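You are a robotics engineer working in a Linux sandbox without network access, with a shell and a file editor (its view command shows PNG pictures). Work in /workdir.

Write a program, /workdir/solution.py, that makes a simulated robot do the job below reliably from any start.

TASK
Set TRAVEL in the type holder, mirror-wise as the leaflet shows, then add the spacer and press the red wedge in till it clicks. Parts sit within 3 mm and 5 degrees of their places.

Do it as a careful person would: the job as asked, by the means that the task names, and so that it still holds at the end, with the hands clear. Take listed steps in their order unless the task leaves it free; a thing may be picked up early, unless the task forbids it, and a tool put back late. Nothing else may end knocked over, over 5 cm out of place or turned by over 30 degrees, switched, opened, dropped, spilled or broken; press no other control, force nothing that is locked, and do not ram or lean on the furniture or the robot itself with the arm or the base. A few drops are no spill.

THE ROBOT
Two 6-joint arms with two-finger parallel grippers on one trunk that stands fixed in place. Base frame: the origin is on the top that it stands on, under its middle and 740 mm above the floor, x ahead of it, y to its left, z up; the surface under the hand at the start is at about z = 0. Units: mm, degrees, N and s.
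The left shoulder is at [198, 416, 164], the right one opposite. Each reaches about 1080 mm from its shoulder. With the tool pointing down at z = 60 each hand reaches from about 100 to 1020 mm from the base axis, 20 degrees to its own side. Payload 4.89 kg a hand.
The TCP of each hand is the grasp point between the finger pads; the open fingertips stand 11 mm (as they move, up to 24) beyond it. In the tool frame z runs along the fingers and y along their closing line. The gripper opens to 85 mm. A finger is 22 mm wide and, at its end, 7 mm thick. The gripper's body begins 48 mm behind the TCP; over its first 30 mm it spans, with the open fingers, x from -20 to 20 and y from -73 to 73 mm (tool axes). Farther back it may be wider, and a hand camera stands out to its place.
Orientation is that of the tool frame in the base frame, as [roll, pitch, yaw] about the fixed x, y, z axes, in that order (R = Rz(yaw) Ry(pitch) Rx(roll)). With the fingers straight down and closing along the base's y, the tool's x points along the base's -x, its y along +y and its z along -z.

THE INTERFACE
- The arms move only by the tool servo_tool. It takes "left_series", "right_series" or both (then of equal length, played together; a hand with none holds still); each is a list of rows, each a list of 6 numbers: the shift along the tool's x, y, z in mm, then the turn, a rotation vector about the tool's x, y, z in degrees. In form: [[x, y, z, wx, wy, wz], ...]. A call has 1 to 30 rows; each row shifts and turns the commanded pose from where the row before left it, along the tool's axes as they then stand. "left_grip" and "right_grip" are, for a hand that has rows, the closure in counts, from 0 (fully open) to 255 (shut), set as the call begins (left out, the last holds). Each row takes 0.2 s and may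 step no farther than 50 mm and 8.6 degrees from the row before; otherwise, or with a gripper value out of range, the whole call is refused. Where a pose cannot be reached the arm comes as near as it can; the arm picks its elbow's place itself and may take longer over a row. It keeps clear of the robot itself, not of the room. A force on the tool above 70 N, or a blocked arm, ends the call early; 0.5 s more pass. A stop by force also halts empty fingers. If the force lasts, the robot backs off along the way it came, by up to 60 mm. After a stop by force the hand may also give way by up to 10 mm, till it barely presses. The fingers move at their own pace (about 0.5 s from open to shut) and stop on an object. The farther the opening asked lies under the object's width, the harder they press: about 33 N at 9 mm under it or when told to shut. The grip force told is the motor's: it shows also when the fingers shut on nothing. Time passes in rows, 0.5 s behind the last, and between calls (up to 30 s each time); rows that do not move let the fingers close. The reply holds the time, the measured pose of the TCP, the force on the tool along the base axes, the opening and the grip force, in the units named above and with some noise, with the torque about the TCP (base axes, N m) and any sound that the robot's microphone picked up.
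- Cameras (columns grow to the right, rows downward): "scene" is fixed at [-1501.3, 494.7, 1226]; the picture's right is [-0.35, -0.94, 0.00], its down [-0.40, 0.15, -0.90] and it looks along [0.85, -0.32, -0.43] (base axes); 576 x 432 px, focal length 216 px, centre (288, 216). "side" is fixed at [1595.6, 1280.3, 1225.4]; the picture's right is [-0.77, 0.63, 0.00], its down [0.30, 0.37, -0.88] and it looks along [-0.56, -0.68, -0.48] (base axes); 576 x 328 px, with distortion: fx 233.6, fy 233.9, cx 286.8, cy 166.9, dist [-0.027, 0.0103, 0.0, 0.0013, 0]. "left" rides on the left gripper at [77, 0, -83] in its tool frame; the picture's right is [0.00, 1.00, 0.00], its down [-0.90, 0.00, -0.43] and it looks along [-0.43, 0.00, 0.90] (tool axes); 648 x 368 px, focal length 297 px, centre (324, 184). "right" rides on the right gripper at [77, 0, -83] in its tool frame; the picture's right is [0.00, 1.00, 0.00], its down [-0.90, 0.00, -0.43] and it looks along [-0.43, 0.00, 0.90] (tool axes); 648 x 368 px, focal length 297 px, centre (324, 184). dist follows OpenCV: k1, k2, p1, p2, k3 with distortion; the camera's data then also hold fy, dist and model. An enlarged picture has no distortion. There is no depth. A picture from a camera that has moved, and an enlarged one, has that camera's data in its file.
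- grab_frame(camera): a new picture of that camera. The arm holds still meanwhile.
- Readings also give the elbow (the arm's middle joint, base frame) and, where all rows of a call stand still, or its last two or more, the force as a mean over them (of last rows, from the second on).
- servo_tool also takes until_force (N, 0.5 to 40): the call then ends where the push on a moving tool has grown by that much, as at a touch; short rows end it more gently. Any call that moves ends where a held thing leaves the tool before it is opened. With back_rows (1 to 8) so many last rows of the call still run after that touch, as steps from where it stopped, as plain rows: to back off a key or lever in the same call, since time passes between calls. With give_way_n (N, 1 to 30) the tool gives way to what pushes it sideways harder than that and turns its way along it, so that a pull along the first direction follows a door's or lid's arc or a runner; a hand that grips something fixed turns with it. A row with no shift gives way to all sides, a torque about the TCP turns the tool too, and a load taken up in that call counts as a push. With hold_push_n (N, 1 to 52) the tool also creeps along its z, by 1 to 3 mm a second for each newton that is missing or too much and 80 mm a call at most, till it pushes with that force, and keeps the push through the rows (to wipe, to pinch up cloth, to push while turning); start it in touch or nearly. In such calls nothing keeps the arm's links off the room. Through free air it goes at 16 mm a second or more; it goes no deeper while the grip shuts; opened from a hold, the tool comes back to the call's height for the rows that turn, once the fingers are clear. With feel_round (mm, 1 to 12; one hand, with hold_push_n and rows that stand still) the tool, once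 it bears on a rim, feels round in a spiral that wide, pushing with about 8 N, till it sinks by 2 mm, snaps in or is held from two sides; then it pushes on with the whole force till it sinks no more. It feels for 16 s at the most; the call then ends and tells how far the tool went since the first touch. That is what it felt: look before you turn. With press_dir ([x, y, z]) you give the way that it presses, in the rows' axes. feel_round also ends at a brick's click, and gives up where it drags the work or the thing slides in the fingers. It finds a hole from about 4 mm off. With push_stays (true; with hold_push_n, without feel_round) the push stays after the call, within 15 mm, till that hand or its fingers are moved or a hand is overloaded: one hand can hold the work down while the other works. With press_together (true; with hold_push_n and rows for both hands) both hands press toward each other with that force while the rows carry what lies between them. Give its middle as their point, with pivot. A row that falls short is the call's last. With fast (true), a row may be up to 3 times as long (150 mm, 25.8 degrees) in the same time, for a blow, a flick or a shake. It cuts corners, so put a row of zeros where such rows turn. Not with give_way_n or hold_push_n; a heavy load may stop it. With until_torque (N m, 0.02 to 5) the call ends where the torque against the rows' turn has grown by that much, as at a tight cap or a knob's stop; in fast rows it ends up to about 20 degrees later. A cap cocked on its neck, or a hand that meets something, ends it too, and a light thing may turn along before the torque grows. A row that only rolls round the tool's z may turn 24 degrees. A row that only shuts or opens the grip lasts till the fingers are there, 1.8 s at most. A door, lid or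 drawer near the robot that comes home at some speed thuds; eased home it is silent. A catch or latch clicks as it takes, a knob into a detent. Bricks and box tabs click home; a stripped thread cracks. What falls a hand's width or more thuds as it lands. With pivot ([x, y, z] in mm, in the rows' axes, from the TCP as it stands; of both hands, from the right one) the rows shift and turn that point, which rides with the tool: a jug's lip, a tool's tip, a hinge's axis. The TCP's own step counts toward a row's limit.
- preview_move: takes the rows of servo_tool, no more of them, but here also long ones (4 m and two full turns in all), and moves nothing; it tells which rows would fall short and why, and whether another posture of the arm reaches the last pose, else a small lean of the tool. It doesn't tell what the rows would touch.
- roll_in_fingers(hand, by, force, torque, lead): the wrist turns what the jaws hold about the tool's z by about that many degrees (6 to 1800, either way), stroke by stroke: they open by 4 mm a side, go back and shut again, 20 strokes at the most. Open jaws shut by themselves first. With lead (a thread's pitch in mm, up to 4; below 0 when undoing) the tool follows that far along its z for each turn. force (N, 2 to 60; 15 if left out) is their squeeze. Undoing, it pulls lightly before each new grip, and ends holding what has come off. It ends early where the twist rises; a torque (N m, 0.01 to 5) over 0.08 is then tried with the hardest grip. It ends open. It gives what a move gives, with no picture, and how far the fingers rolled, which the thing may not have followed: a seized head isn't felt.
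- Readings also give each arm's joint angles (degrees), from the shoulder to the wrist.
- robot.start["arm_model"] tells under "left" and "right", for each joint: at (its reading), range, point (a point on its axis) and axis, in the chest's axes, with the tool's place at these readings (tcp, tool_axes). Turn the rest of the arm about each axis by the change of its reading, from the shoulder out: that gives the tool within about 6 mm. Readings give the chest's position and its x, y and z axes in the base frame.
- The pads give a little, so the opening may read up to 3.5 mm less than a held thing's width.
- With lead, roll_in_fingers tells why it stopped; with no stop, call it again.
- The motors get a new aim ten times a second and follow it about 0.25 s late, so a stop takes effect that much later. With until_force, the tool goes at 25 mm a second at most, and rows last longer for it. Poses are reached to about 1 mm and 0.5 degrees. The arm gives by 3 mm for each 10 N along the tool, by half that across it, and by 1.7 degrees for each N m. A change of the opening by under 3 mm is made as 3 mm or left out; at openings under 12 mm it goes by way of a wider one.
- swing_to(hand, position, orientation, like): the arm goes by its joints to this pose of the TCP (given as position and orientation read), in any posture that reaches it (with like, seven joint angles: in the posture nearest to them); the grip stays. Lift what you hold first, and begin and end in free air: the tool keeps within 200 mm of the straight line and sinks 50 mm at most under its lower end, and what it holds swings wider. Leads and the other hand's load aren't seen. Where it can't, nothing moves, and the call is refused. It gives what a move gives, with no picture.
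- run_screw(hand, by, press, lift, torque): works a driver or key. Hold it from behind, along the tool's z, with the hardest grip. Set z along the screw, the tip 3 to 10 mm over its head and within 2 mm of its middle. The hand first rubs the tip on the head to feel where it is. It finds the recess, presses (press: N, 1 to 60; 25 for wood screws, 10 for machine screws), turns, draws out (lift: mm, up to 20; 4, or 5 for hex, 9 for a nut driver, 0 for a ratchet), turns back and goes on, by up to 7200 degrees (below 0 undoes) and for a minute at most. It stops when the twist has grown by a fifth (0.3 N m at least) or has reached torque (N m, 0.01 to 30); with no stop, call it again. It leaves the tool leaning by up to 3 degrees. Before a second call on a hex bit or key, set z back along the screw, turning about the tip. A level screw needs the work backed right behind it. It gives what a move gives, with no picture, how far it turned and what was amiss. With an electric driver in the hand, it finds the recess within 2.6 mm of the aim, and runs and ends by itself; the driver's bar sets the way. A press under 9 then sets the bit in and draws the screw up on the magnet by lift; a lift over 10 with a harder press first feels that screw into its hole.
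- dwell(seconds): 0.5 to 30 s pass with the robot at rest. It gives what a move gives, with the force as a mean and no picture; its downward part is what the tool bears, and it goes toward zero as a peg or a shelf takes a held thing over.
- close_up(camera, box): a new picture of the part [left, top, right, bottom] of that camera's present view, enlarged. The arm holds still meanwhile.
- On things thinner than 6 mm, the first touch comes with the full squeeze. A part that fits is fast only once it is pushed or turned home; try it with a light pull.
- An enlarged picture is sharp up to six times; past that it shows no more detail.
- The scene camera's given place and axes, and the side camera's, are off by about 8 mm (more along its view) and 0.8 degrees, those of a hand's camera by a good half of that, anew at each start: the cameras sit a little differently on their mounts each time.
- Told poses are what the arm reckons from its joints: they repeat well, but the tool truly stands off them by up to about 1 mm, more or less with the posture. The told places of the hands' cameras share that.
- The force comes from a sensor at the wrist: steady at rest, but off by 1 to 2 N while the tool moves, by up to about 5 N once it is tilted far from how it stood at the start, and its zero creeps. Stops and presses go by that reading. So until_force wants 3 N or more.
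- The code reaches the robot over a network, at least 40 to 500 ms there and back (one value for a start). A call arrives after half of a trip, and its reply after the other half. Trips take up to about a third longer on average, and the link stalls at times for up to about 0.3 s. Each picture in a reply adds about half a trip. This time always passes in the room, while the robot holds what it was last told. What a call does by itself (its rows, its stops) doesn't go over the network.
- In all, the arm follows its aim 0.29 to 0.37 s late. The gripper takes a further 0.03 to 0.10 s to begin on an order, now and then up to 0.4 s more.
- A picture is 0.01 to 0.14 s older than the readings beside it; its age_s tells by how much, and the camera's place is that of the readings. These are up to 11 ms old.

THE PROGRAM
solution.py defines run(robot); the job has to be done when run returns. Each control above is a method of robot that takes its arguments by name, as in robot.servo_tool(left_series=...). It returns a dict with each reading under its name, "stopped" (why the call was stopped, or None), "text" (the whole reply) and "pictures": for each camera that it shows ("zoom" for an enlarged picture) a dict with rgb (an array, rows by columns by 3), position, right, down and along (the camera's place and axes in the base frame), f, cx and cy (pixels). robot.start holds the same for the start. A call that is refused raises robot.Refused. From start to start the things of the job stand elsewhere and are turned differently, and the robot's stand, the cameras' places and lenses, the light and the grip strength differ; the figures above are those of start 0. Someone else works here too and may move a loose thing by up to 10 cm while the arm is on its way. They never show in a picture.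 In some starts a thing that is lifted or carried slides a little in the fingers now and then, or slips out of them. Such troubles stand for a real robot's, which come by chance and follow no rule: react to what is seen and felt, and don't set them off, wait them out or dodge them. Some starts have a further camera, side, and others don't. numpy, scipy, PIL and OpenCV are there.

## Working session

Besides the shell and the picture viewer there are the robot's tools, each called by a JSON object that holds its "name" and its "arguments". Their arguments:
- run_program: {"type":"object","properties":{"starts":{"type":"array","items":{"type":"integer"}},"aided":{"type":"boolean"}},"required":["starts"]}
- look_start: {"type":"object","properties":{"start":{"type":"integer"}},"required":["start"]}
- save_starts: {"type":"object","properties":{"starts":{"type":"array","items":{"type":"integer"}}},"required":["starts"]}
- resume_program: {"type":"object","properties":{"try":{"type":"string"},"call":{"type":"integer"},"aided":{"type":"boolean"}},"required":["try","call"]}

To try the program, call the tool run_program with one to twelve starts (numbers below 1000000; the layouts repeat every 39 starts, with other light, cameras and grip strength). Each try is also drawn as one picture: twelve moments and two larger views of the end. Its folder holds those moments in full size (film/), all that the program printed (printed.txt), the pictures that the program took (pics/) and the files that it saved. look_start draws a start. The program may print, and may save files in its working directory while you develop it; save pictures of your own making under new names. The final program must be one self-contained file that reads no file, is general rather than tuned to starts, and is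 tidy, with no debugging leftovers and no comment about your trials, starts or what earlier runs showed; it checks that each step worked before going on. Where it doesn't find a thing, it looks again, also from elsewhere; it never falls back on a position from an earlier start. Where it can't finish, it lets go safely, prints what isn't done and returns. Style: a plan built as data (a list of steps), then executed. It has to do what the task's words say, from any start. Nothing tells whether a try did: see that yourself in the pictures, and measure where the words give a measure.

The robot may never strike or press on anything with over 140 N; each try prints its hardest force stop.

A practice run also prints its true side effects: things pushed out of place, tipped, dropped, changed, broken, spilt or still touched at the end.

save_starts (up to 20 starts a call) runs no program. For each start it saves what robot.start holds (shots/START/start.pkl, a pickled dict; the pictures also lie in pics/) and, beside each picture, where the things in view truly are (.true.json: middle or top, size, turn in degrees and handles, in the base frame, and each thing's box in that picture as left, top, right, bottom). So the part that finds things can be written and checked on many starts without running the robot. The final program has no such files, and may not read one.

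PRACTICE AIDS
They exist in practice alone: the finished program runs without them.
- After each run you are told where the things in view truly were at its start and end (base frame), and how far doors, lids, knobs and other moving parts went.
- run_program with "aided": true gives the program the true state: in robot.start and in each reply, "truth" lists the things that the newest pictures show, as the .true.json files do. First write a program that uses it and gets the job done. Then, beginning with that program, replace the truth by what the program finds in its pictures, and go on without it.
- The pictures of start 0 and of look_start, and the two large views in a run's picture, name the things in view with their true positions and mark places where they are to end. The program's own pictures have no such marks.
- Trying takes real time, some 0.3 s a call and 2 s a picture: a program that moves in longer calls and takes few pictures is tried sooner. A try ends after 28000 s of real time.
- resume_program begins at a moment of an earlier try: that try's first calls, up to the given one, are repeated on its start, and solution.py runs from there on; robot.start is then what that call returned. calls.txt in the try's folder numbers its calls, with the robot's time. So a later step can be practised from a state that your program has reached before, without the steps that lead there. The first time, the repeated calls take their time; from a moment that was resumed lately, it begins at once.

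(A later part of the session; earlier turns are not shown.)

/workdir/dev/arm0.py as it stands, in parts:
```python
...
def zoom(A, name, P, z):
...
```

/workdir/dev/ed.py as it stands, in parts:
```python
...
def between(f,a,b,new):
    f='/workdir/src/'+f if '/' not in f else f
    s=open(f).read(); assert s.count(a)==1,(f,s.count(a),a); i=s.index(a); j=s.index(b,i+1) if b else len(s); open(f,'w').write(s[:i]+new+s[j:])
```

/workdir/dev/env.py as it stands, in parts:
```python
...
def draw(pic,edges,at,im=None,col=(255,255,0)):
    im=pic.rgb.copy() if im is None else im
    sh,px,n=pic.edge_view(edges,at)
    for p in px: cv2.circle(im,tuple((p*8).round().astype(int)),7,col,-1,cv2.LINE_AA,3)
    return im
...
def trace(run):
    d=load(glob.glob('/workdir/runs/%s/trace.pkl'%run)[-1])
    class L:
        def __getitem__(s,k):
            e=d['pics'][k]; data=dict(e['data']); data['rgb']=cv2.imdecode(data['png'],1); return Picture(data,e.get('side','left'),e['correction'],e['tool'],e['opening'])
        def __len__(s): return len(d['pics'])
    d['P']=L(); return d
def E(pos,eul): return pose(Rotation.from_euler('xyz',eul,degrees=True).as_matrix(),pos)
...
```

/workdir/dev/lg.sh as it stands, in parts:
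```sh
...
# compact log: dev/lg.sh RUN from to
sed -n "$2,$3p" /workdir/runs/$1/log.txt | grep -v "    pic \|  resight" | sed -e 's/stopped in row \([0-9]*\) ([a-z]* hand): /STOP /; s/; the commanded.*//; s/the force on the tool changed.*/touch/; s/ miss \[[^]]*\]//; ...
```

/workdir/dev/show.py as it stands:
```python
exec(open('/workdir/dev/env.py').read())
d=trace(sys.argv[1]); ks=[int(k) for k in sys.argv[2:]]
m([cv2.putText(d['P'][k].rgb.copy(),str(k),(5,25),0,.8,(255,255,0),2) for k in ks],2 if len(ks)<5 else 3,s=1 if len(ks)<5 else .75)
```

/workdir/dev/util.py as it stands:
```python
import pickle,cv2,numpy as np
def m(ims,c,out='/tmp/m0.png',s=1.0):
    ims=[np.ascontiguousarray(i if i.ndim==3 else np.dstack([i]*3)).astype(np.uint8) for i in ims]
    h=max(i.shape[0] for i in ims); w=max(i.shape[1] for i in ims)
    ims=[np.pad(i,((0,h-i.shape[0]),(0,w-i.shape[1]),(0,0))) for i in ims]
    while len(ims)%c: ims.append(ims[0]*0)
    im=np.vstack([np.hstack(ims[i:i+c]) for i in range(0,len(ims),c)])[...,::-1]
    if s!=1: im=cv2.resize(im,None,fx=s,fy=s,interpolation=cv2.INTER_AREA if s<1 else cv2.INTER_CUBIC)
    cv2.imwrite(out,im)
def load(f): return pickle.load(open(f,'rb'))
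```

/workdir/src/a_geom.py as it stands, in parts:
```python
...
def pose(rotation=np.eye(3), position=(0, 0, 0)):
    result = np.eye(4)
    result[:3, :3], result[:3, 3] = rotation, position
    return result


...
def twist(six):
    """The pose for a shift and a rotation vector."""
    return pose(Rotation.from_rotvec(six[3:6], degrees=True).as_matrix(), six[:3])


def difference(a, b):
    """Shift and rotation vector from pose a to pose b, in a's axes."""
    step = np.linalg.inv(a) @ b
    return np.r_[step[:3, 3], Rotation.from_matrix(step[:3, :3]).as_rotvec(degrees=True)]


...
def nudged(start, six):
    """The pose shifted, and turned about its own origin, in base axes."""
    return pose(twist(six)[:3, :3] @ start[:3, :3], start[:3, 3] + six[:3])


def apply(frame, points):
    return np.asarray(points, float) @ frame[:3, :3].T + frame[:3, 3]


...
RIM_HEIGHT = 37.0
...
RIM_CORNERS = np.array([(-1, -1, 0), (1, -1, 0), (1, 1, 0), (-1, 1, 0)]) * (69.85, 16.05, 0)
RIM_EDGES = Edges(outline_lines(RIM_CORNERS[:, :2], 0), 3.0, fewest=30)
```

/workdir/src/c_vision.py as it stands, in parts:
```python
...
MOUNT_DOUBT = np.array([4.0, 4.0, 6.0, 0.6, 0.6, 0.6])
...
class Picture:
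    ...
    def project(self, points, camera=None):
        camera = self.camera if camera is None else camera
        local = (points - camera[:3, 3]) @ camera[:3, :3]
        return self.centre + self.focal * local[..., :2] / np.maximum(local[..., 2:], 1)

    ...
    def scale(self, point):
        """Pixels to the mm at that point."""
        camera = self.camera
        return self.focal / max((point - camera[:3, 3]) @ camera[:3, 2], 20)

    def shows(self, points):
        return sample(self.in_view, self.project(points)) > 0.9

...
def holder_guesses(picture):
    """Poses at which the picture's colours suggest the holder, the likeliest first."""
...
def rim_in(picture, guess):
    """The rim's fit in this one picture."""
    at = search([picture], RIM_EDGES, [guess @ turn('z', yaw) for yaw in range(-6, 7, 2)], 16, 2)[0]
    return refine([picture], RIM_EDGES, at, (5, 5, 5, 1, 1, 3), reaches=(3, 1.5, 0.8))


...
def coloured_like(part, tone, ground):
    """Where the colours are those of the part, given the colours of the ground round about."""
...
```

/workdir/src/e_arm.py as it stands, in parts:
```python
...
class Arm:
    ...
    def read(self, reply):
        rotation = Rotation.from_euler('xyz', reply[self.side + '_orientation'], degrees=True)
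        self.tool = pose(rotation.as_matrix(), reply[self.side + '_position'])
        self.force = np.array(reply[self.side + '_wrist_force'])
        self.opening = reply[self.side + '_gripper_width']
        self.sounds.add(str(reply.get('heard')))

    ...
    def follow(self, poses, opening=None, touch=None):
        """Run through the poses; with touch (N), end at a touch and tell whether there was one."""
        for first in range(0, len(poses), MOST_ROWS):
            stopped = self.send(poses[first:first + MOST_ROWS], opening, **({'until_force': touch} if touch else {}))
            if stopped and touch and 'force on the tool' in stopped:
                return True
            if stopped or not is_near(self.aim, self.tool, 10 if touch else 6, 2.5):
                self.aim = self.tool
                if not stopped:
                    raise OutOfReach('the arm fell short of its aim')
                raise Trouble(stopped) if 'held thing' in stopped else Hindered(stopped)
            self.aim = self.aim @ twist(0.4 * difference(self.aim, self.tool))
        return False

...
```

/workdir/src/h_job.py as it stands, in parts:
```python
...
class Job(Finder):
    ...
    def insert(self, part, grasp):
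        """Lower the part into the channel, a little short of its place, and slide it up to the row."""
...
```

```bash
cd /workdir && grep -n "STEP set the E" runs/031_start20/log.txt | head; n=$(grep -n "STEP set the E" runs/031_start20/log.txt | head -1 | cut -d: -f1); sed -n "$n,$((n+75))p" runs/031_start20/log.txt | sed -e 's/stopped in row \([0-9]*\) ([a-z]* hand): /STOP /; s/; the commanded.*//; s/the force on the tool changed.*/touch/; s/ miss \[[^]]*\]//; s/open None //; s/{} //; s/until_force/uf/; s/  */ /g' | cut -c1-200; python dev/show.py 031_start20 73 74 75 76
```

```text
317: 326.9 STEP set the E call 185
357: 360.3 STEP set the E call 209
703: 898.6 STEP set the E call 510
1048:1429.3 STEP set the E call 810
 326.9 STEP set the E call 185
 326.9 advance E
 327.8 next_move -> [left,[499.4 299.3 5. ][ 0. 0. -112.5],G([-4.2 0. 37.2][180. 0. 180.] w17 c0),None]
 327.8 pick E [499.4 299.3 5. ][ 0. 0. -112.5] G([-4.2 0. 37.2][180. 0. 180.] w17 c0)
 330.0 send left 14 open 25.0 -> [501.3 303.7 91. ][-179.7 0. 67.6] F [-0.9 0.2 0.3] w 24.1 
 330.6 pic 74 f 1446
 331.2 confirms pic74 E Fit([498.1 299.6 5.1][ 0. 0. -112.7] 0.89 108) leg 0.84 True 
 331.2 resight E [499.4 299.3 5. ][ 0. 0. -112.5] -> True
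 332.1 send left 3 -> [499.4 303.6 72.2][-179.7 0. 67.6] F [-0.7 0.5 0.3] w 24.1 
 335.6 send left 6 {'uf': 5} -> [499.8 303.5 42.3][179.9 0.4 67.1] F [-0.8 0. 0.2] w 24.1 
 336.6 send left 1 open 5.0 -> [499.6 303.4 42.6][179.6 0. 67.1] F [-1.1 0.2 0.9] w 16.8 
 338.4 send left 6 -> [499.8 303.5 92.5][-179.8 0. 67.6] F [-0.6 0. -0.7] w 16.8 
 338.4 insert E G([-4.2 0. 37.2][180. 0. 180.] w17 c0)
 341.0 send left 12 -> [268.8 171.3 99.4][179.9 0. 45.4] F [-0.5 0.4 -0.3] w 16.8 slot [-5. 0.09 36.15] 
 341.8 pic 75 f 529
 341.9 held pic75 E 0.76 [ 0.17 -2.62 0.11 -0. -0.44 0. ]
 341.9 rim 0.30 -25 [-0.84 -1.16 0. 0. 0. 0.03]
 343.1 send left 2 -> [270.5 169.7 92.8][179.8 -0.5 45.4] F [-1.2 0. -0.6] w 16.8 slot [-5.12 -0.13 29.62] 
 345.2 send left 11 {'uf': 5} -> [270.8 169.7 74.3][179.7 -0.5 45.4] F [-0.4 0.3 0.7] w 16.8 slot [-5.33 0.14 11.11] STOP touch
 346.2 send left 2 -> [270.9 168.7 78.2][-179.8 -0.7 44.8] F [-0.8 0.5 -0.7] w 16.8 slot [-4.85 0.55 15.02] 
 347.4 send left 6 {'uf': 5} -> [271.1 168.9 74.4][-179.8 -0.7 44.9] F [-0.2 0.4 0.7] w 16.8 slot [-5.13 0.56 11.22] STOP touch
 348.5 send left 2 -> [269.7 169.3 78.9][-179.7 -0.3 45.4] F [-0.4 0.3 -0.2] w 16.8 slot [-4.14 -0.74 15.75] 
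 349.6 send left 6 {'uf': 5} -> [269. 169.5 73.1][-180. -0.1 45.4] F [-1.1 0.8 0.2] w 16.8 slot [-3.66 -1.19 9.95] STOP touch
 350.5 send left 2 -> [272.3 168.7 77. ][-179.8 -0.7 44.9] F [-0.8 0.3 -0.4] w 16.8 slot [-5.83 1.55 13.82] 
 351.6 send left 6 {'uf': 5} -> [273.1 168.5 74.2][-179.9 -0.7 44.9] F [-0.7 0.1 0.9] w 16.8 slot [-6.25 2.33 11.02] STOP touch
 352.9 send left 2 -> [268.6 170. 78.3][179.9 0. 45.4] F [-0.4 0.1 -0.9] w 16.8 slot [-3.67 -1.76 15.16] 
 354.8 send left 6 {'uf': 5} -> [268.9 170.5 63.3][179.9 0. 45.4] F [-0.6 0.1 0.5] w 16.8 slot [-4.24 -1.9 0.16] STOP touch
 355.6 send left 1 -> [268.9 170.6 63.8][179.9 0. 45.4] F [-0.4 0. -0.4] w 16.8 slot [-4.31 -1.97 0.66] 
 357.1 send left 6 {'uf': 4} -> [266.6 168.7 63.4][179.9 -0.2 45.4] F [0.1 1. 0. ] w 16.8 slot [-1.47 -2.26 0.24] STOP touch
 357.1 release E G([-4.2 2.6 37.1][180. -0.4 180. ] w17 c0) [262.3 164.7 26.1][ 0. 0. -134.8]
 358.1 send left 1 open 24.0 -> [266.6 168.7 63.3][179.9 -0.2 45.3] F [-0.7 0.4 0.3] w 24.1 slot [-1.47 -2.27 0.14] 
 359.0 send left 4 -> [266.7 168.2 114.3][179.9 -0.2 45.3] F [-1. 0.4 -0.6] w 24.1 
 359.6 pic 76 f 1466
 359.7 confirms pic76 E Fit([263.4 165.5 26.1][ 0. 0. -134.9] 0.49 -2) leg 0.19 False [-1.32 0.31 -0.01 0. 0. -0.13]
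 359.7 resight E [262.3 164.7 26.1][ 0. 0. -134.8] -> False
 359.7 lose E [262.28 164.74 26.07]
 359.7 TROUBLE set the E it did not stay as it was put
 359.7 STEP recover call 208
 359.7 recover 
 360.3 send left 1 -> [266.7 168.2 114. ][179.9 -0.2 45.3] F [-1.1 0.2 -0.9] w 24.1 
 360.3 STEP set the E call 209
 360.3 advance E
 360.3 find E [[262.28 164.74 10.07]]
 362.1 send left 11 -> [314.8 164.4 197.9][-180. -0.3 0. ] F [-0.9 -0.1 -0.1] w 24.1 
 362.8 send left 1 open 85.0 -> [314.8 164.4 197.8][180. -0.3 0.1] F [-0.9 0.2 -0.3] w 85.0 
 363.5 pic 77 f 297
 364.2 pic 78 f 1192
 365.3 pic 79 f 1041
 365.8 hints pic77 E -> [[0.52,[388.84 237.44 16.87]],[0.39,[405.93 272.65 16.87]],[0.23,[345.04 231.94 16.87]]]
 369.6 send left 30 open 85.0 -> [182.3 159.1 179.4][172.2 10.6 148.1] F [-0.3 0.1 0.3] w 85.0 
 370.9 send left 7 open 85.0 -> [159.6 165.1 176.1][-179.8 15.8 -179.9] F [-0.8 -0.4 0.6] w 85.0 
 371.5 pic 80 f 297
 372.3 pic 81 f 1781
 372.6 hints pic80 E -> [[0.00,[455.28 190.5 16.87]]]
 376.5 send left 30 open 85.0 -> [255.1 153.6 140.3][179.7 -2.3 26.5] F [-1.2 0.1 0.1] w 85.0 
 377.7 send left 6 open 85.0 -> [273. 155.7 133.8][179.9 0.2 0. ] F [-1. 0. 0.] w 85.0 
 378.3 pic 82 f 297
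 380.9 send left 20 open 85.0 -> [264. 257.7 202.2][-180. 15.8 90.1] F [-0.5 0.1 -0.4] w 85.0 
 381.6 pic 83 f 297
 385.0 send left 28 open 85.0 -> [160.5 155.6 202.8][-179.9 15.7 179.8] F [-0.3 0. 0.3] w 85.0 
 385.9 pic 84 f 297
 388.4 send left 17 open 85.0 -> [263.8 52.6 202. ][179.9 16.3 -90.1] F [-1.1 -0.1 0.6] w 85.0 
 389.1 pic 85 f 297
 389.4 new_things [[pic4,pic82],[pic6,pic83],[pic8,pic84],[pic10,pic85]] -> [[268.34 167.29 41.07]]
 389.4 inspect E [268.34 167.29 41.07]
 393.2 send left 30 open 85.0 -> [278.9 124. 165. ][178.8 -6.9 113.7] F [-0.9 0.2 0.4] w 85.0 
 396.0 send left 22 open 85.0 -> [277.6 166.8 138.1][179.9 -0.2 0. ] F [-0.6 0.1 0.6] w 85.0 
 396.6 pic 86 f 297
 397.5 pic 87 f 1312
 400.3 send left 20 open 85.0 -> [267.8 269.9 206.5][-179.9 15.9 90. ] F [-0.2 0.3 -0.5] w 85.0 
 401.0 pic 88 f 297
 401.9 pic 89 f 1781
 405.7 send left 28 open 85.0 -> [165.8 166.9 207.1][-179.8 16. -179.9] F [-0.8 0.5 0. ] w 85.0 
 406.6 pic 90 f 297
 407.5 pic 91 f 1783
 409.9 send left 17 open 85.0 -> [268.1 65.5 207.6][-179.8 15.9 -90.1] F [-1. 0.1 0.3] w 85.0 
```

View /tmp/m0.png

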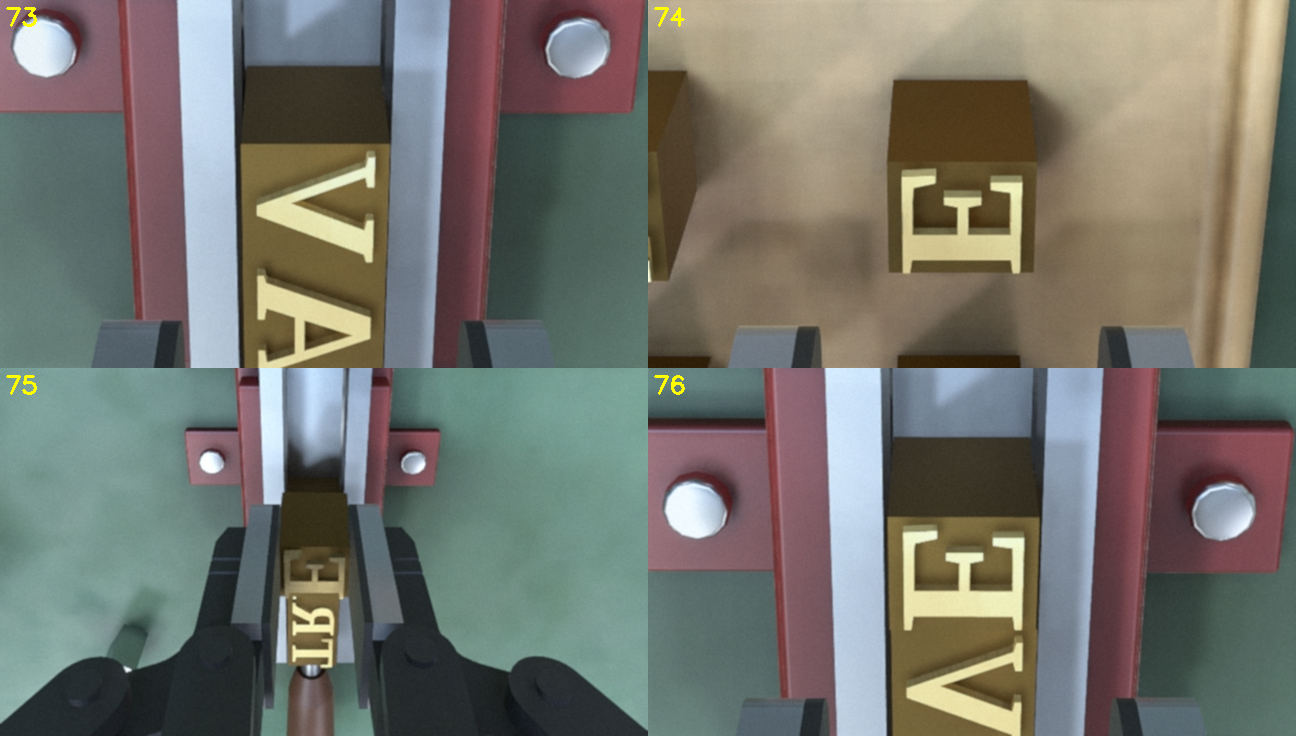

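```bash
cd /workdir && grep -n "held pic\|   rim \|confirms\|fit_camera" runs/031_start20/log.txt | head -60 | cut -c1-220; python - <<'E'
exec(open('/workdir/dev/env.py').read())
d=trace('031_start20')
for k in (72,73,75,76): 
    e=d['pics'][k]; print(k,e['side'],e['correction'],{a:b for a,b in e['data'].items() if a!='png'}, e['tool'][:3,3])
ims=[]
for k,nm in((72,'V'),(75,'E')):
    p=d['P'][k]; ims.append(draw(p,RIM_EDGES,d['holder']))
p=d['P'][76]; ims.append(draw(p,PN['E'].edges,E([263.4,165.5,26.1],[0,0,-134.9])))
p=d['P'][73]; ims.append(draw(p,PN['V'].edges,d['places']['V']))
m(ims,2)
E
```

```text
15:  17.7    fit_camera [[pic2,[[174.63 155.29]
31:  30.0    fit_camera [[pic2,[[174.63 155.29]
45:  36.4    fit_camera [[pic2,[[174.63 155.29]
62:  41.8    fit_camera [[pic2,[[174.63 155.29]
105:  94.0      confirms pic21 spacer Fit([122.8 145.6  -0.9][  1.2  -0.6 105.1] 0.84 180)  True 
120: 118.6      confirms pic29 wedge Fit([97.4  5.6  1.8][  -0.   -77.1 -154.2] 0.93 291)  True 
142: 148.2      confirms pic46 T Fit([434.5 370.8   5.2][   0.     0.  -112.6] 0.91 107) leg 0.85 True 
143: 148.2      confirms pic46 T Fit([434.5 370.8   5.2][   0.     0.  -112.6] 0.91 107) leg 0.85 True 
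177: 186.9      confirms pic51 T Fit([433.5 370.9   4.4][   0.     0.  -115.9] 0.77 312) leg 0.63 True 
188: 204.2      confirms pic62 T Fit([432.6 372.4   4.6][   0.     0.  -115.9] 0.95 114) leg 0.84 True 
189: 204.2      confirms pic62 T Fit([432.6 372.4   4.6][   0.     0.  -115.9] 0.95 114) leg 0.84 True 
198: 214.6    held pic63 T 0.83 [ 0.11 -2.06 -0.03 -0.   -1.98 -0.  ]
199: 214.6    rim 0.53 3 [-1.22 -1.31  0.    0.    0.   -0.16]
212: 227.9      confirms pic64 T Fit([217.3 121.8  26.1][   0.     0.  -134.8] 0.92 81) leg 0.86 True [-1.99 -1.71  0.07  0.    0.   -0.01]
221: 234.6      confirms pic65 R Fit([428.5 235.6   5.1][ 0.   0.  67.3] 1.00 126) leg 0.86 True 
222: 234.6      confirms pic65 R Fit([428.5 235.6   5.1][ 0.   0.  67.3] 1.00 126) leg 0.86 True 
232: 248.0    held pic66 R 0.94 [ 0.22 -2.18  0.79 -0.   -0.13  0.  ]
233: 248.0    rim 0.52 2 [-1.29 -1.36  0.    0.    0.   -0.06]
246: 261.3      confirms pic67 R Fit([228.9 132.8  26.1][   0.     0.  -135.1] 0.90 83) leg 0.87 True [-2.15 -1.2   0.05  0.    0.   -0.27]
255: 270.8      confirms pic68 A Fit([516.5 336.    5. ][ 0.   0.  67.3] 1.00 126) leg 0.86 True 
256: 270.8      confirms pic68 A Fit([516.5 336.    5. ][ 0.   0.  67.3] 1.00 126) leg 0.86 True 
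265: 282.4    held pic69 A 0.88 [ 0.22 -2.15  0.75 -0.   -0.46 -0.  ]
266: 282.4    rim 0.60 11 [-0.55 -1.14  0.    0.    0.   -0.07]
279: 297.8      confirms pic70 A Fit([240.3 144.3  26.1][   0.    0. -135.] 0.87 77) leg 0.82 True [-1.76 -1.21  0.04  0.    0.   -0.17]
287: 302.6      confirms pic71 V Fit([418.6 332.1   5.1][   0.     0.  -112.3] 0.93 105) leg 0.88 True 
288: 302.6      confirms pic71 V Fit([418.6 332.1   5.1][   0.     0.  -112.3] 0.93 105) leg 0.88 True 
297: 310.6    held pic72 V 0.80 [ 0.21 -2.26  0.78 -0.   -0.37 -0.  ]
298: 310.6    rim 0.43 -8 [-0.27 -0.8   0.    0.    0.    0.14]
315: 326.9      confirms pic73 V Fit([252.3 155.8  26.1][   0.     0.  -134.7] 0.88 69) leg 0.91 True [-1.95 -0.8   0.05  0.    0.    0.11]
323: 331.2      confirms pic74 E Fit([498.1 299.6   5.1][   0.     0.  -112.7] 0.89 108) leg 0.84 True 
332: 341.9    held pic75 E 0.76 [ 0.17 -2.62  0.11 -0.   -0.44  0.  ]
333: 341.9    rim 0.30 -25 [-0.84 -1.16  0.    0.    0.    0.03]
350: 359.7      confirms pic76 E Fit([263.4 165.5  26.1][   0.     0.  -134.9] 0.49 -2) leg 0.19 False [-1.32  0.31 -0.01  0.    0.   -0.13]
635: 807.9      confirms pic227 E Fit([442.8 275.8   5. ][   0.2    1.5 -111.7] 0.55 60) leg 0.00 False 
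636: 807.9      confirms pic229 E Fit([442.8 275.8   5. ][   0.2    1.5 -111.7] 0.55 60) leg 0.16 False 
637: 807.9      confirms pic231 E Fit([442.8 275.8   5. ][   0.2    1.5 -111.7] 0.55 60) leg 0.08 False 
638: 807.9      confirms pic233 E Fit([442.8 275.8   5. ][   0.2    1.5 -111.7] 0.55 60) leg 0.17 False 
653: 829.5      confirms pic235 E Fit([482.6 259.6   4.2][   0.3    1.2 -112. ] 0.62 137) leg 0.16 False 
654: 829.5      confirms pic237 E Fit([482.6 259.6   4.2][   0.3    1.2 -112. ] 0.62 137) leg 0.16 False 
655: 829.5      confirms pic239 E Fit([482.6 259.6   4.2][   0.3    1.2 -112. ] 0.62 137) leg 0.19 False 
656: 829.5      confirms pic241 E Fit([482.6 259.6   4.2][   0.3    1.2 -112. ] 0.62 137) leg 0.31 False 
980:1328.2      confirms pic415 E Fit([442.5 276.1   4.7][   0.1    0.9 -111.9] 0.54 47) leg 0.00 False 
981:1328.2      confirms pic417 E Fit([442.5 276.1   4.7][   0.1    0.9 -111.9] 0.54 47) leg 0.14 False 
982:1328.2      confirms pic419 E Fit([442.5 276.1   4.7][   0.1    0.9 -111.9] 0.54 47) leg 0.06 False 
983:1328.2      confirms pic421 E Fit([442.5 276.1   4.7][   0.1    0.9 -111.9] 0.54 47) leg 0.21 False 
998:1353.2      confirms pic423 E Fit([482.5 259.4   4.2][   0.     0.  -112.7] 0.64 157) leg 0.12 False 
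999:1353.2      confirms pic425 E Fit([482.5 259.4   4.2][   0.     0.  -112.7] 0.64 157) leg 0.17 False 
1000:1353.3      confirms pic427 E Fit([482.5 259.4   4.2][   0.     0.  -112.7] 0.64 157) leg 0.19 False 
1001:1353.3      confirms pic429 E Fit([482.5 259.4   4.2][   0.     0.  -112.7] 0.64 157) leg 0.31 False 
1341:1919.0      confirms pic612 E Fit([442.7 275.8   4.6][   0.     1.2 -111.6] 0.55 59) leg 0.00 False 
1342:1919.0      confirms pic614 E Fit([442.7 275.8   4.6][   0.     1.2 -111.6] 0.55 59) leg 0.15 False 
1343:1919.0      confirms pic616 E Fit([442.7 275.8   4.6][   0.     1.2 -111.6] 0.55 59) leg 0.09 False 
1344:1919.0      confirms pic618 E Fit([442.7 275.8   4.6][   0.     1.2 -111.6] 0.55 59) leg 0.16 False 
1359:1943.3      confirms pic620 E Fit([482.4 259.2   4.5][   0.     0.  -111.9] 0.64 150) leg 0.12 False 
1360:1943.3      confirms pic622 E Fit([482.4 259.2   4.5][   0.     0.  -111.9] 0.64 150) leg 0.17 False 
1361:1943.3      confirms pic624 E Fit([482.4 259.2   4.5][   0.     0.  -111.9] 0.64 150) leg 0.19 False 
1362:1943.3      confirms pic626 E Fit([482.4 259.2   4.5][   0.     0.  -111.9] 0.64 150) leg 0.31 False 
1405:2019.9      confirms pic644 E Fit([467.6 219.6   4.4][  0.    0.  -21.3] 0.57 73) leg 0.10 False 
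1406:2019.9      confirms pic646 E Fit([467.6 219.6   4.4][  0.    0.  -21.3] 0.57 73) leg 0.06 False 
1407:2019.9      confirms pic648 E Fit([467.6 219.6   4.4][  0.    0.  -21.3] 0.57 73) leg 0.01 False 
72 left [-4.72 -7.33  0.16  0.21  0.66  0.18] {'position': array([311.3, 214.1, 181.6]), 'right': array([ 0.72, -0.7 , -0.  ]), 'down': array([-0.63, -0.65,  0.43]), 'along': array([-0.3 , -0.31, -0.9 ]), 'f': 524.4, 'cx': 308.8, 'cy': 43.3, 'age_s': 0.103} [257.5 159.3  98.5]
73 left [-4.72 -7.33  0.16  0.21  0.66  0.18] {'position': array([309.6, 211.1, 196.7]), 'right': array([ 0.71, -0.7 , -0.  ]), 'down': array([-0.64, -0.64,  0.43]), 'along': array([-0.3 , -0.3 , -0.91]), 'f': 1429.4, 'cx': 306.2, 'cy': 59.6, 'age_s': 0.11} [255.9 157.2 113.2]
75 left [-4.72 -7.33  0.16  0.21  0.66  0.18] {'position': array([322.1, 226. , 182.7]), 'right': array([ 0.71, -0.7 ,  0.  ]), 'down': array([-0.63, -0.64,  0.43]), 'along': array([-0.3 , -0.31, -0.9 ]), 'f': 529.4, 'cx': 308.8, 'cy': 40.2, 'age_s': 0.091} [268.8 171.3  99.4]
76 left [-4.72 -7.33  0.16  0.21  0.66  0.18] {'position': array([319.9, 222.7, 197.7]), 'right': array([ 0.71, -0.7 ,  0.  ]), 'down': array([-0.63, -0.64,  0.43]), 'along': array([-0.3 , -0.31, -0.9 ]), 'f': 1465.8, 'cx': 306.0, 'cy': 62.6, 'age_s': 0.112} [266.7 168.2 114.3]
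```

View /tmp/m0.png

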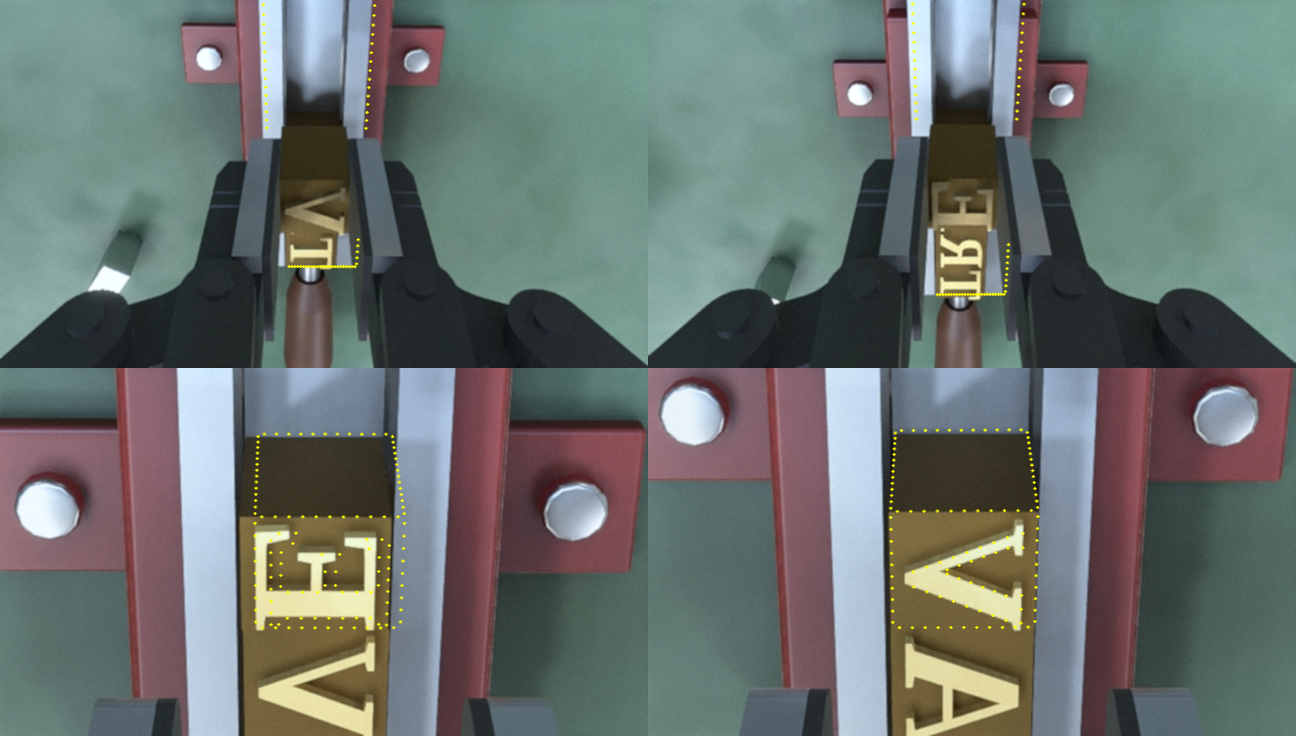

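```bash
cd /workdir && sed -n 1,66p runs/031_start20/log.txt | grep -v send | cut -c1-200 | grep -v "^ *\["; python - <<'E'
import re,glob,numpy as np,pickle
for f in sorted(glob.glob('/workdir/runs/03[01]_*/log.txt')+glob.glob('/workdir/runs/029_*/log.txt')):
    t=open(f).read(); d=pickle.load(open(f.replace('log.txt','trace.pkl'),'rb'))
    H=[(d['pics'][int(k)]['side'],float(s),[float(x) for x in v.split()]) for k,s,v in re.findall(r'held pic(\d+) [A-Z] ([\d.]+) \[([^\]]*)\]',t)]
    R=[(float(s),[float(x) for x in v.split()]) for s,v in re.findall(r'   rim ([\d.]+) -?\d+ \[([^\]]*)\]',t)]
    cs={p['side']:p['correction'] for p in d['pics']}
    print(f.split('/')[-2],' '.join('%s%.1f'%(s[0],v[1]) for s,sh,v in H if sh>.6),'| rim',' '.join('%.1f(%.0f)'%(v[1],10*s) for s,v in R),'|',cs['left'].round(1))
E
```

```text
   0.1 STEP find the holder call 0
   5.6    pic 0 f 297
   9.7    pic 1 f 297
  13.1    pic 2 f 297
  13.7    rim_in pic2 [267.5 157.5  37. ][   0.    0. -132.] -> Fit([263.9 158.7  48.6][   1.5    0.6 -134.5] 1.00 152)
  17.1    pic 3 f 297
  17.6    rim_in pic3 [260. 155.  37.][   0.    0. -132.] -> Fit([261.6 154.1  43.3][  -0.6   -0.  -134.8] 1.00 152)
  17.7    fit_camera [[pic2,[[174.63 155.29]
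  23.8    pic 4 f 297
  24.6    pic 5 f 462
  24.7    rim_in pic5 [263.8 155.4  37. ][   0.    0. -135.] -> Fit([251.9 159.6  41.6][  -0.3   -0.3 -135.3] 0.59 26)
  28.6    pic 6 f 297
  29.9    pic 7 f 793
  30.0    rim_in pic7 [263.8 155.4  37. ][   0.    0. -135.] -> Fit([254.3 144.8  42.2][   1.4    0.5 -134.4] 0.80 90)
  30.0    fit_camera [[pic2,[[174.63 155.29]
  35.4    pic 8 f 297
  36.3    pic 9 f 793
  36.4    rim_in pic9 [254.1 153.9  37. ][   0.     0.  -134.7] -> Fit([251.4 157.1  36.4][   0.5    0.  -135.4] 0.99 150)
  36.4    fit_camera [[pic2,[[174.63 155.29]
  40.7    pic 10 f 297
  41.7    pic 11 f 808
  41.7    rim_in pic11 [251.1 153.7  36.9][   0.     0.  -134.8] -> Fit([254.8 153.4  38.5][  -0.9   -0.9 -134.5] 0.98 146)
  41.8    fit_camera [[pic2,[[174.63 155.29]
029_start2 l-0.1 l-0.5 l-0.4 l-0.0 l0.1 l-0.4 l-0.4 | rim 0.2(6) 0.1(7) 0.1(9) 0.2(8) 0.1(7) 0.1(7) -0.1(9) -0.0(9) | [-2.  -0.9 -0.7  0.1 -0.4 -0.2]
029_start4 l-0.1 l-0.0 l-0.3 l0.1 l-0.0 l0.1 | rim 0.1(6) 0.2(6) 0.1(9) 0.2(8) 0.1(6) 0.0(5) -1.2(7) -1.0(7) | [-0.2  4.1  5.  -0.1 -0.4  0.2]
029_start5 l-0.3 l-0.3 l-0.2 l-0.0 l-0.1 l-0.5 | rim -0.1(6) -0.1(7) 0.1(9) 0.1(9) 0.1(7) -0.3(7) -0.1(7) 0.0(10) | [-0.7 -1.6  1.7  0.  -0.  -0.2]
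029_start6 l-0.5 l-0.8 l-0.9 l0.1 l-0.5 l-0.9 | rim -0.1(6) -0.2(6) -0.4(9) 0.1(10) -0.3(6) | [-1.7 -2.2  3.1  0.4  0.9  0.5]
029_start8 l0.5 l0.0 l0.3 l0.3 | rim 0.5(6) 0.4(7) 0.6(9) 0.6(10) | [ 3.  -0.7 -5.6  0.1 -0.5 -0. ]
029_start9 l-0.4 l-0.3 l-0.7 l-0.3 | rim 0.1(6) 0.0(6) -0.0(7) 0.0(8) | [-3.4 -4.   6.7  0.7  0.2 -0. ]
030_start11 l-0.1 l0.7 l0.0 l0.2 l0.5 l0.2 | rim -0.4(6) 0.4(6) -0.2(9) -0.3(9) 0.2(10) 0.0(8) -0.3(10) -0.0(10) | [-2.6  0.4  0.4  0.5 -0.5 -0.5]
030_start12 l0.6 l0.1 l0.5 l0.0 l0.8 l0.6 l0.0 | rim 0.1(10) -0.1(9) -0.1(9) -0.2(7) 0.2(10) -0.0(7) 0.2(10) 0.1(10) | [-3.1  1.  -1.4  0.5  0.4 -0.1]
030_start14 l-0.2 l-0.4 l-0.2 l-0.1 l0.1 l-0.3 | rim 0.1(6) 0.2(6) 0.2(9) 0.1(9) 0.6(7) 0.2(8) 0.3(6) -0.0(8) | [ 2.5 -3.3 -0.4  0.2  0.3  0.1]
030_start15 l0.3 l0.1 l0.2 l0.7 l0.1 l0.2 | rim -0.2(6) -0.3(6) -0.2(9) -0.1(9) -0.3(7) -0.3(8) -0.4(8) -0.2(10) | [-1.4 -1.8 -0.5 -0.4  0.2 -0.1]
030_start16 l0.1 l-0.7 l-0.5 l-0.1 l0.1 l-0.5 l-0.8 | rim 0.0(6) -0.3(8) -0.5(9) -0.2(10) -0.4(7) -0.3(8) -0.2(9) -0.2(9) | [ 3.6 -2.   4.1 -0.1  0.3  0.3]
030_start6 l-0.1 l-0.6 l-0.7 l-0.3 l-0.1 l-0.5 | rim 0.1(6) 0.1(6) -0.1(9) 0.1(8) 0.1(6) 0.1(7) 0.1(8) 0.0(10) | [-1.1 -2.6  3.2  0.4  0.7  0.4]
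030_start8 l0.0 l0.7 l0.5 l0.5 l0.4 l0.3 l0.1 | rim 0.5(6) 0.5(6) 0.5(9) 0.4(10) 0.5(8) 0.5(7) 0.5(10) 0.4(10) | [ 3.  -1.1 -5.3  0.  -0.5  0. ]
030_start9 l-0.4 l-0.6 l-0.7 l0.0 l-0.5 l0.1 l-0.7 l-0.2 | rim 0.2(6) 0.1(6) 0.2(7) 0.3(8) 0.2(7) 0.3(8) -0.0(4) -1.0(8) | [-3.2 -3.9  6.6  0.7  0.2  0.1]
031_start17 l-0.0 l0.6 l0.7 l0.2 l1.0 l0.8 | rim -0.3(10) -0.1(8) -0.0(10) -0.2(10) 0.2(9) 0.0(9) -0.0(10) -0.2(10) | [ 8.7  0.9  0.6 -0.   0.1 -0.1]
031_start18 l0.3 l0.4 l-0.0 l-0.1 l-0.1 l-0.1 l-0.1 | rim -0.0(6) -0.1(7) -0.2(9) -0.3(9) -0.1(7) -0.2(7) -0.2(8) -0.6(9) | [-0.  -1.5  4.1  0.2 -0.5  0.1]
031_start20 l-2.1 l-2.2 l-2.1 l-2.3 l-2.6 | rim -1.3(5) -1.4(5) -1.1(6) -0.8(4) -1.2(3) | [-4.7 -7.3  0.2  0.2  0.7  0.2]
031_start21 l-0.3 l0.5 l0.7 l-0.2 l0.7 l0.7 | rim -0.2(10) 0.4(6) 0.2(9) -0.3(10) 0.3(7) 0.2(6) 0.2(9) -0.1(10) | [ 4.3 -3.3  2.6 -0.3  0.  -0.1]
031_start22 l-0.3 l-0.3 l-0.5 l0.1 l-0.2 l0.4 l-0.5 l-0.6 l-0.3 | rim 0.0(6) -0.0(8) -0.0(9) -0.1(10) -0.1(9) 0.1(10) -0.2(10) -0.1(10) | [-2.9 -3.9 -3.1  0.1 -0.1 -0.3]
031_start25 l0.2 l0.7 l-0.1 l-0.8 l-0.3 l-0.4 l-0.4 l-0.0 r1.5 l-0.0 r1.3 l0.0 l-0.7 | rim 0.1(6) 0.2(8) 0.2(9) 0.6(6) 0.8(6) -0.2(8) 1.0(7) 0.0(0) | [-2.7 -1.8  5.4  0.4 -0.2 -0.6]
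031_start26 l0.3 l0.2 l0.1 l0.2 r0.8 l0.4 r0.4 l0.2 r0.1 | rim -0.1(6) -0.1(9) -0.2(9) 0.1(9) 0.0(8) -0.0(8) 0.1(10) -0.2(10) | [ 3.2  0.4 -5.2 -0.1  0.1  0.2]
031_start28 l0.3 l-0.0 l0.2 l0.1 l0.2 l0.1 | rim -0.0(6) 0.1(6) 0.1(9) -0.1(9) 0.1(7) 0.1(7) 0.1(10) 0.1(10) | [-3.3  1.1 -3.2 -0.5 -0.4 -0.1]
031_start29 l0.8 l0.6 r0.5 l0.0 r0.7 l-0.3 r1.4 l-0.1 l0.3 l-0.3 | rim 0.3(6) 0.1(8) 0.1(9) 0.2(8) 0.0(8) -0.2(9) 0.0(9) 0.1(7) | [-1.2  1.1 -6.   0.1  0.1  0.2]
031_start30 l-0.0 l0.3 l0.1 l0.0 l-0.2 l-0.1 | rim -0.1(8) -0.1(7) -0.0(9) -0.2(10) -0.2(7) -0.1(7) 0.2(7) 0.2(10) | [-3.   2.1 -3.2  0.6  0.   0.2]
031_start31 l0.5 l0.4 l0.5 l0.2 l0.2 l0.3 | rim -0.1(6) 0.0(6) 0.0(9) -0.1(9) -0.0(8) -0.0(7) 0.1(7) 0.0(10) | [ 1.3 -2.  -5.2  0.4  0.3 -0.1]
031_start33 l-0.1 l-0.0 l-0.2 l0.3 l0.6 l0.1 | rim -0.1(6) -0.0(7) -0.1(9) 0.0(9) 0.3(7) 0.1(8) -0.0(8) 0.0(9) | [-3.4 -2.4 -5.1 -0.4 -0.1 -0.1]
```

```bash
cd /workdir && python - <<'E'
exec(open('/workdir/dev/env.py').read())
d=trace('031_start20')
ims=[]
for k in (5,7,9,11):
    p=d['P'][k]; f=rim_in(p,d['holder']); print(k,f.share,difference(d['holder'],f.at))
    im=draw(p,RIM_EDGES,d['holder']); ims.append(draw(p,RIM_EDGES,f.at,im,(0,255,255)))
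m(ims,2)
E
```

```text
5 1.0 [-2.81  0.65  2.61 -0.45 -0.14 -0.28]
7 0.993421052631579 [-2.24 -0.64  2.53  0.68  0.24  0.24]
9 0.993421052631579 [ 0.89 -1.57  0.74 -0.19  0.07 -0.02]
11 0.9802631578947368 [ 0.51  1.68  1.89 -0.89 -0.75  0.29]
```

View /tmp/m0.png

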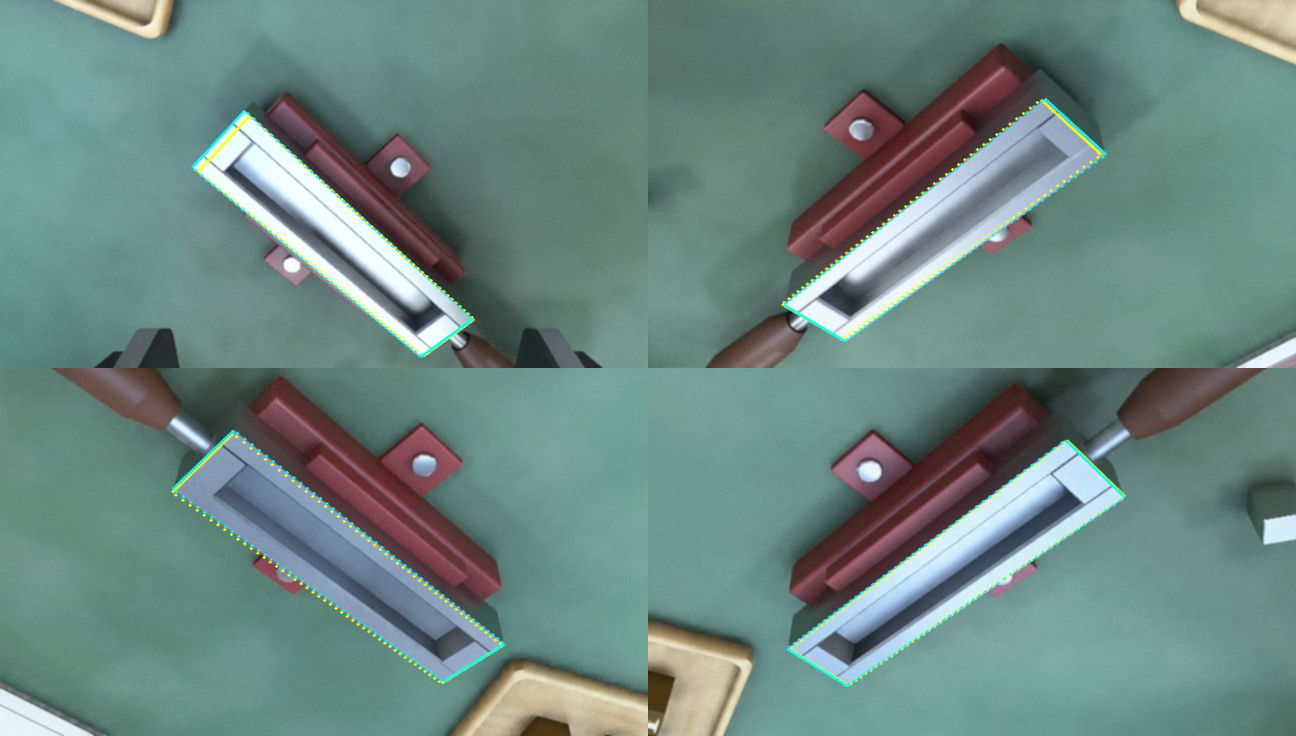

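```bash
cd /workdir && python - <<'E'
import sys; sys.path.insert(0,'dev')
from ed import *
between('src/c_vision.py','def fit_camera(','def coloured_like(','''def rim_sightings(pictures, holder):
    """The pictures that show the whole rim near that pose, each with the pixels of its corners."""
    fits = [(picture, rim_in(picture, holder)) for picture in pictures]
    return [(picture, picture.project(apply(fit.at, RIM_CORNERS))) for picture, fit in fits
            if fit.share > 0.85 and picture.shows(apply(fit.at, RIM_CORNERS)).all()]


def fit_camera(sightings, holder, doubt, correction):
    """Correct the camera's mount so that the sightings of the rim's corners agree; give the holder's pose.

    The holder may be off by doubt (mm).  A sighting that will not agree is taken off the list.
    """
    def placed(values):
        return nudged(holder, np.r_[values[6:9], 0, 0, values[9]])

    def misses(values):
        corners = apply(placed(values), RIM_CORNERS)
        return np.array([(picture.project(corners, picture.told @ twist(values)) - pixels).ravel()
                         / (1 + 0.2 * picture.scale(holder[:3, 3])) for picture, pixels in sightings])

    def residuals(values):
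        return np.r_[misses(values).ravel() * 2, values[:6] / MOUNT_DOUBT, values[6:] / doubt,
                     (placed(values)[2, 3] - RIM_HEIGHT) / 0.3]

    while True:
        values = least_squares(residuals, np.r_[correction, np.zeros(4)], loss='soft_l1', f_scale=1.5).x
        worst = np.abs(misses(values)).max(1)
        if worst.max() < 3 or len(sightings) == 1:
            correction[:] = values[:6]
            return placed(values)
        del sightings[worst.argmax()]


''')
E
cat dev/ed.py; cat > dev/t_cal.py <<'E'
exec(open('/workdir/dev/env.py').read())
import re
from multiprocessing import Pool
def one(f):
    run=f.split('/')[-2]; t=open(f).read(); d=trace(run)
    first=t.split('STEP find the parts')[0]
    ks=[(int(k),float(s)) for k,s in re.findall(r'rim_in pic(\d+) .*?\] ([\d.]+) -?\d+\)',first)]
    corr=np.zeros(6); P=[]
    for k,s in ks:
        p=d['P'][k]; p.correction=corr; p.n=k
        if p.focal>300 or s>.8: P.append(p)
    old=d['pics'][ks[-1][0]]['correction']
    wide=[p for p in P if p.focal<300]; zoom=[p for p in P if p.focal>300]
    g=max((g for p in wide for g in holder_guesses(p)),key=lambda e:e[1])[0]
    H=g; s=rim_sightings(wide,g); n=[len(s)]
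    if s: H=fit_camera(s,g,30,corr)
    known=H
    for i in list(range(1,len(zoom)+1))+[len(zoom)]:
        s=rim_sightings(wide+zoom[:i],H)
        if s: H=fit_camera(s,known,30,corr)
        n.append(len(s))
    res=[np.abs(p.project(apply(H,RIM_CORNERS))-px).max()/(1+.2*p.scale(H[:3,3])) for p,px in s]
    return '%s %s of %d+%d res %s dc %s dH %s'%(run,n,len(wide),len(zoom),np.round(res,1),(corr-old).round(1),difference(d['holder'],H)[:3].round(1))
if __name__=='__main__':
    for r in Pool(4).map(one,sorted(sum([glob.glob('/workdir/runs/%s/log.txt'%a) for a in sys.argv[1:]],[]))): print(r)
E
nproc; OMP_NUM_THREADS=1 python dev/t_cal.py '03[01]_*' '028_*'
```

```text
def sub(f,a,b):
    f='/workdir/src/'+f if '/' not in f else f
    s=open(f).read(); assert s.count(a)==1,(f,s.count(a),a); open(f,'w').write(s.replace(a,b))
def between(f,a,b,new):
    f='/workdir/src/'+f if '/' not in f else f
    s=open(f).read(); assert s.count(a)==1,(f,s.count(a),a); i=s.index(a); j=s.index(b,i+1) if b else len(s); open(f,'w').write(s[:i]+new+s[j:])
2
028_start1 [2, 3, 4, 5, 6, 6] of 2+4 res [0.4 0.4 0.3 0.2 0.2 0.2] dc [ 0.  0. -0.  0.  0. -0.] dH [-0. -0.  0.]
028_start19 [3, 4, 5, 6, 7, 7] of 3+4 res [0.8 0.4 0.7 0.6 0.3 0.4 0.4] dc [ 0.  0.  0.  0. -0.  0.] dH [-1.2  0.1  0.1]
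028_start23 [2, 3, 4, 5, 6, 6] of 3+4 res [0.5 0.6 0.6 0.3 0.6 0.5] dc [-0.3  0.1  0.1  0.   0.1  0. ] dH [-0.7  0.6  0.2]
028_start24 [2, 4, 5, 6, 7, 7] of 3+4 res [0.4 0.4 0.6 0.2 0.2 0.3 0.3] dc [ 0.  0. -0.  0. -0. -0.] dH [ 0.7  0.1 -0.1]
028_start27 [3, 4, 5, 6, 7, 7] of 3+4 res [0.6 0.7 0.8 0.3 0.2 0.4 0.3] dc [ 0.  0. -0.  0. -0.  0.] dH [ 0.4 -0.6 -0.2]
028_start35 [2, 3, 3, 4, 5, 5] of 2+4 res [0.3 0.4 0.3 0.2 0.3] dc [ 0. -0.  0. -0. -0.  0.] dH [ 0.  0. -0.]
030_start11 [2, 3, 4, 5, 6, 6] of 2+4 res [0.3 0.2 0.3 0.6 0.3 0.3] dc [ 0. -0. -0. -0. -0.  0.] dH [0. 0. 0.]
030_start12 [2, 3, 4, 5, 6, 6] of 2+4 res [0.4 0.9 0.4 0.7 0.7 0.5] dc [ 0.  0. -0.  0. -0.  0.] dH [ 0. -0. -0.]
030_start14 [2, 3, 4, 5, 6, 6] of 2+4 res [0.3 0.6 0.6 0.9 0.8 0.6] dc [-0. -0. -0. -0.  0. -0.] dH [ 0. -0. -0.]
030_start15 [2, 3, 4, 5, 6, 6] of 2+4 res [0.3 0.6 0.4 0.7 0.4 0.2] dc [-0.  0. -0.  0.  0. -0.] dH [ 0.  0. -0.]
030_start16 [3, 4, 5, 6, 7, 7] of 3+4 res [0.5 0.3 0.4 0.3 0.2 0.4 0.6] dc [-0.  0.  0.  0.  0. -0.] dH [-0.2 -0.4 -0. ]
030_start6 [2, 3, 4, 5, 6, 6] of 2+4 res [0.7 0.4 0.3 0.2 0.3 0.4] dc [-0.  0. -0.  0.  0. -0.] dH [0.6 0.2 0.1]
030_start8 [2, 3, 4, 5, 6, 6] of 2+4 res [0.4 0.5 0.5 0.6 0.4 0.5] dc [ 0. -0.  0. -0. -0.  0.] dH [-0. -0.  0.]
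030_start9 [2, 2, 3, 5, 6, 6] of 3+4 res [0.8 0.8 0.5 0.4 0.4 0.3] dc [-0.  -0.1  0.  -0.  -0.  -0. ] dH [ 1. -1. -0.]
031_start17 [2, 2, 3, 5, 6, 6] of 2+4 res [0.5 0.3 0.2 0.3 0.3 0.3] dc [-0.1  0.1 -0.   0.   0.  -0. ] dH [0. 0. 0.]
031_start18 [1, 2, 3, 4, 5, 5] of 2+4 res [0.3 0.1 0.2 0.5 0.3] dc [ 0.4 -0.2 -0.  -0.  -0.1  0.2] dH [ 0.2  0.3 -0.1]
031_start20 [2, 2, 2, 3, 6, 6] of 2+4 res [0.7 0.9 0.8 1.9 1.7 0.8] dc [ 1.5  0.   2.9 -0.1 -0.3  0.1] dH [-0.9  0.1  0.1]
031_start21 [2, 3, 4, 5, 6, 6] of 2+4 res [0.4 0.3 0.2 0.2 0.1 0.1] dc [ 0. -0.  0. -0. -0.  0.] dH [0. 0. 0.]
031_start22 [3, 3, 5, 5, 7, 7] of 3+4 res [0.5 0.2 0.7 0.2 0.2 0.3 0.3] dc [ 0.  0. -0.  0. -0.  0.] dH [ 0.4 -0.7  0.1]
031_start25 [2, 3, 4, 5, 5, 6] of 2+4 res [0.5 0.1 0.5 0.5 0.8 0.4] dc [ 0.  0.  0. -0. -0.  0.] dH [ 0.3 -0.1  0.3]
031_start26 [2, 3, 4, 5, 6, 6] of 3+4 res [0.8 1.  0.3 0.4 0.4 0.7] dc [ 0.2 -0.1 -0.1 -0.  -0.  -0.1] dH [-0.6 -0.4  0. ]
031_start28 [2, 3, 4, 5, 6, 6] of 2+4 res [0.2 0.3 0.3 0.6 0.2 0.5] dc [ 0. -0. -0. -0. -0.  0.] dH [0. 0. 0.]
031_start29 [3, 3, 4, 5, 6, 6] of 3+4 res [0.7 0.8 0.6 0.7 0.5 0.5] dc [ 0.6  0.2  0.2  0.  -0.1 -0.1] dH [ 0.1 -0.7 -0.3]
031_start30 [2, 3, 4, 5, 6, 6] of 3+4 res [0.5 1.  0.4 0.3 0.5 0.4] dc [ 0.  -0.5  0.1 -0.1 -0.   0.1] dH [-0.2  0.7  0.2]
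031_start31 [2, 3, 4, 5, 6, 6] of 2+4 res [0.3 0.5 0.5 0.4 0.4 0.6] dc [-0.  0.  0.  0.  0. -0.] dH [ 0. -0. -0.]
031_start33 [3, 4, 5, 6, 7, 7] of 3+4 res [0.1 0.2 0.4 0.2 0.1 0.6 0.2] dc [ 0. -0. -0. -0. -0.  0.] dH [ 0.  0. -0.]
```

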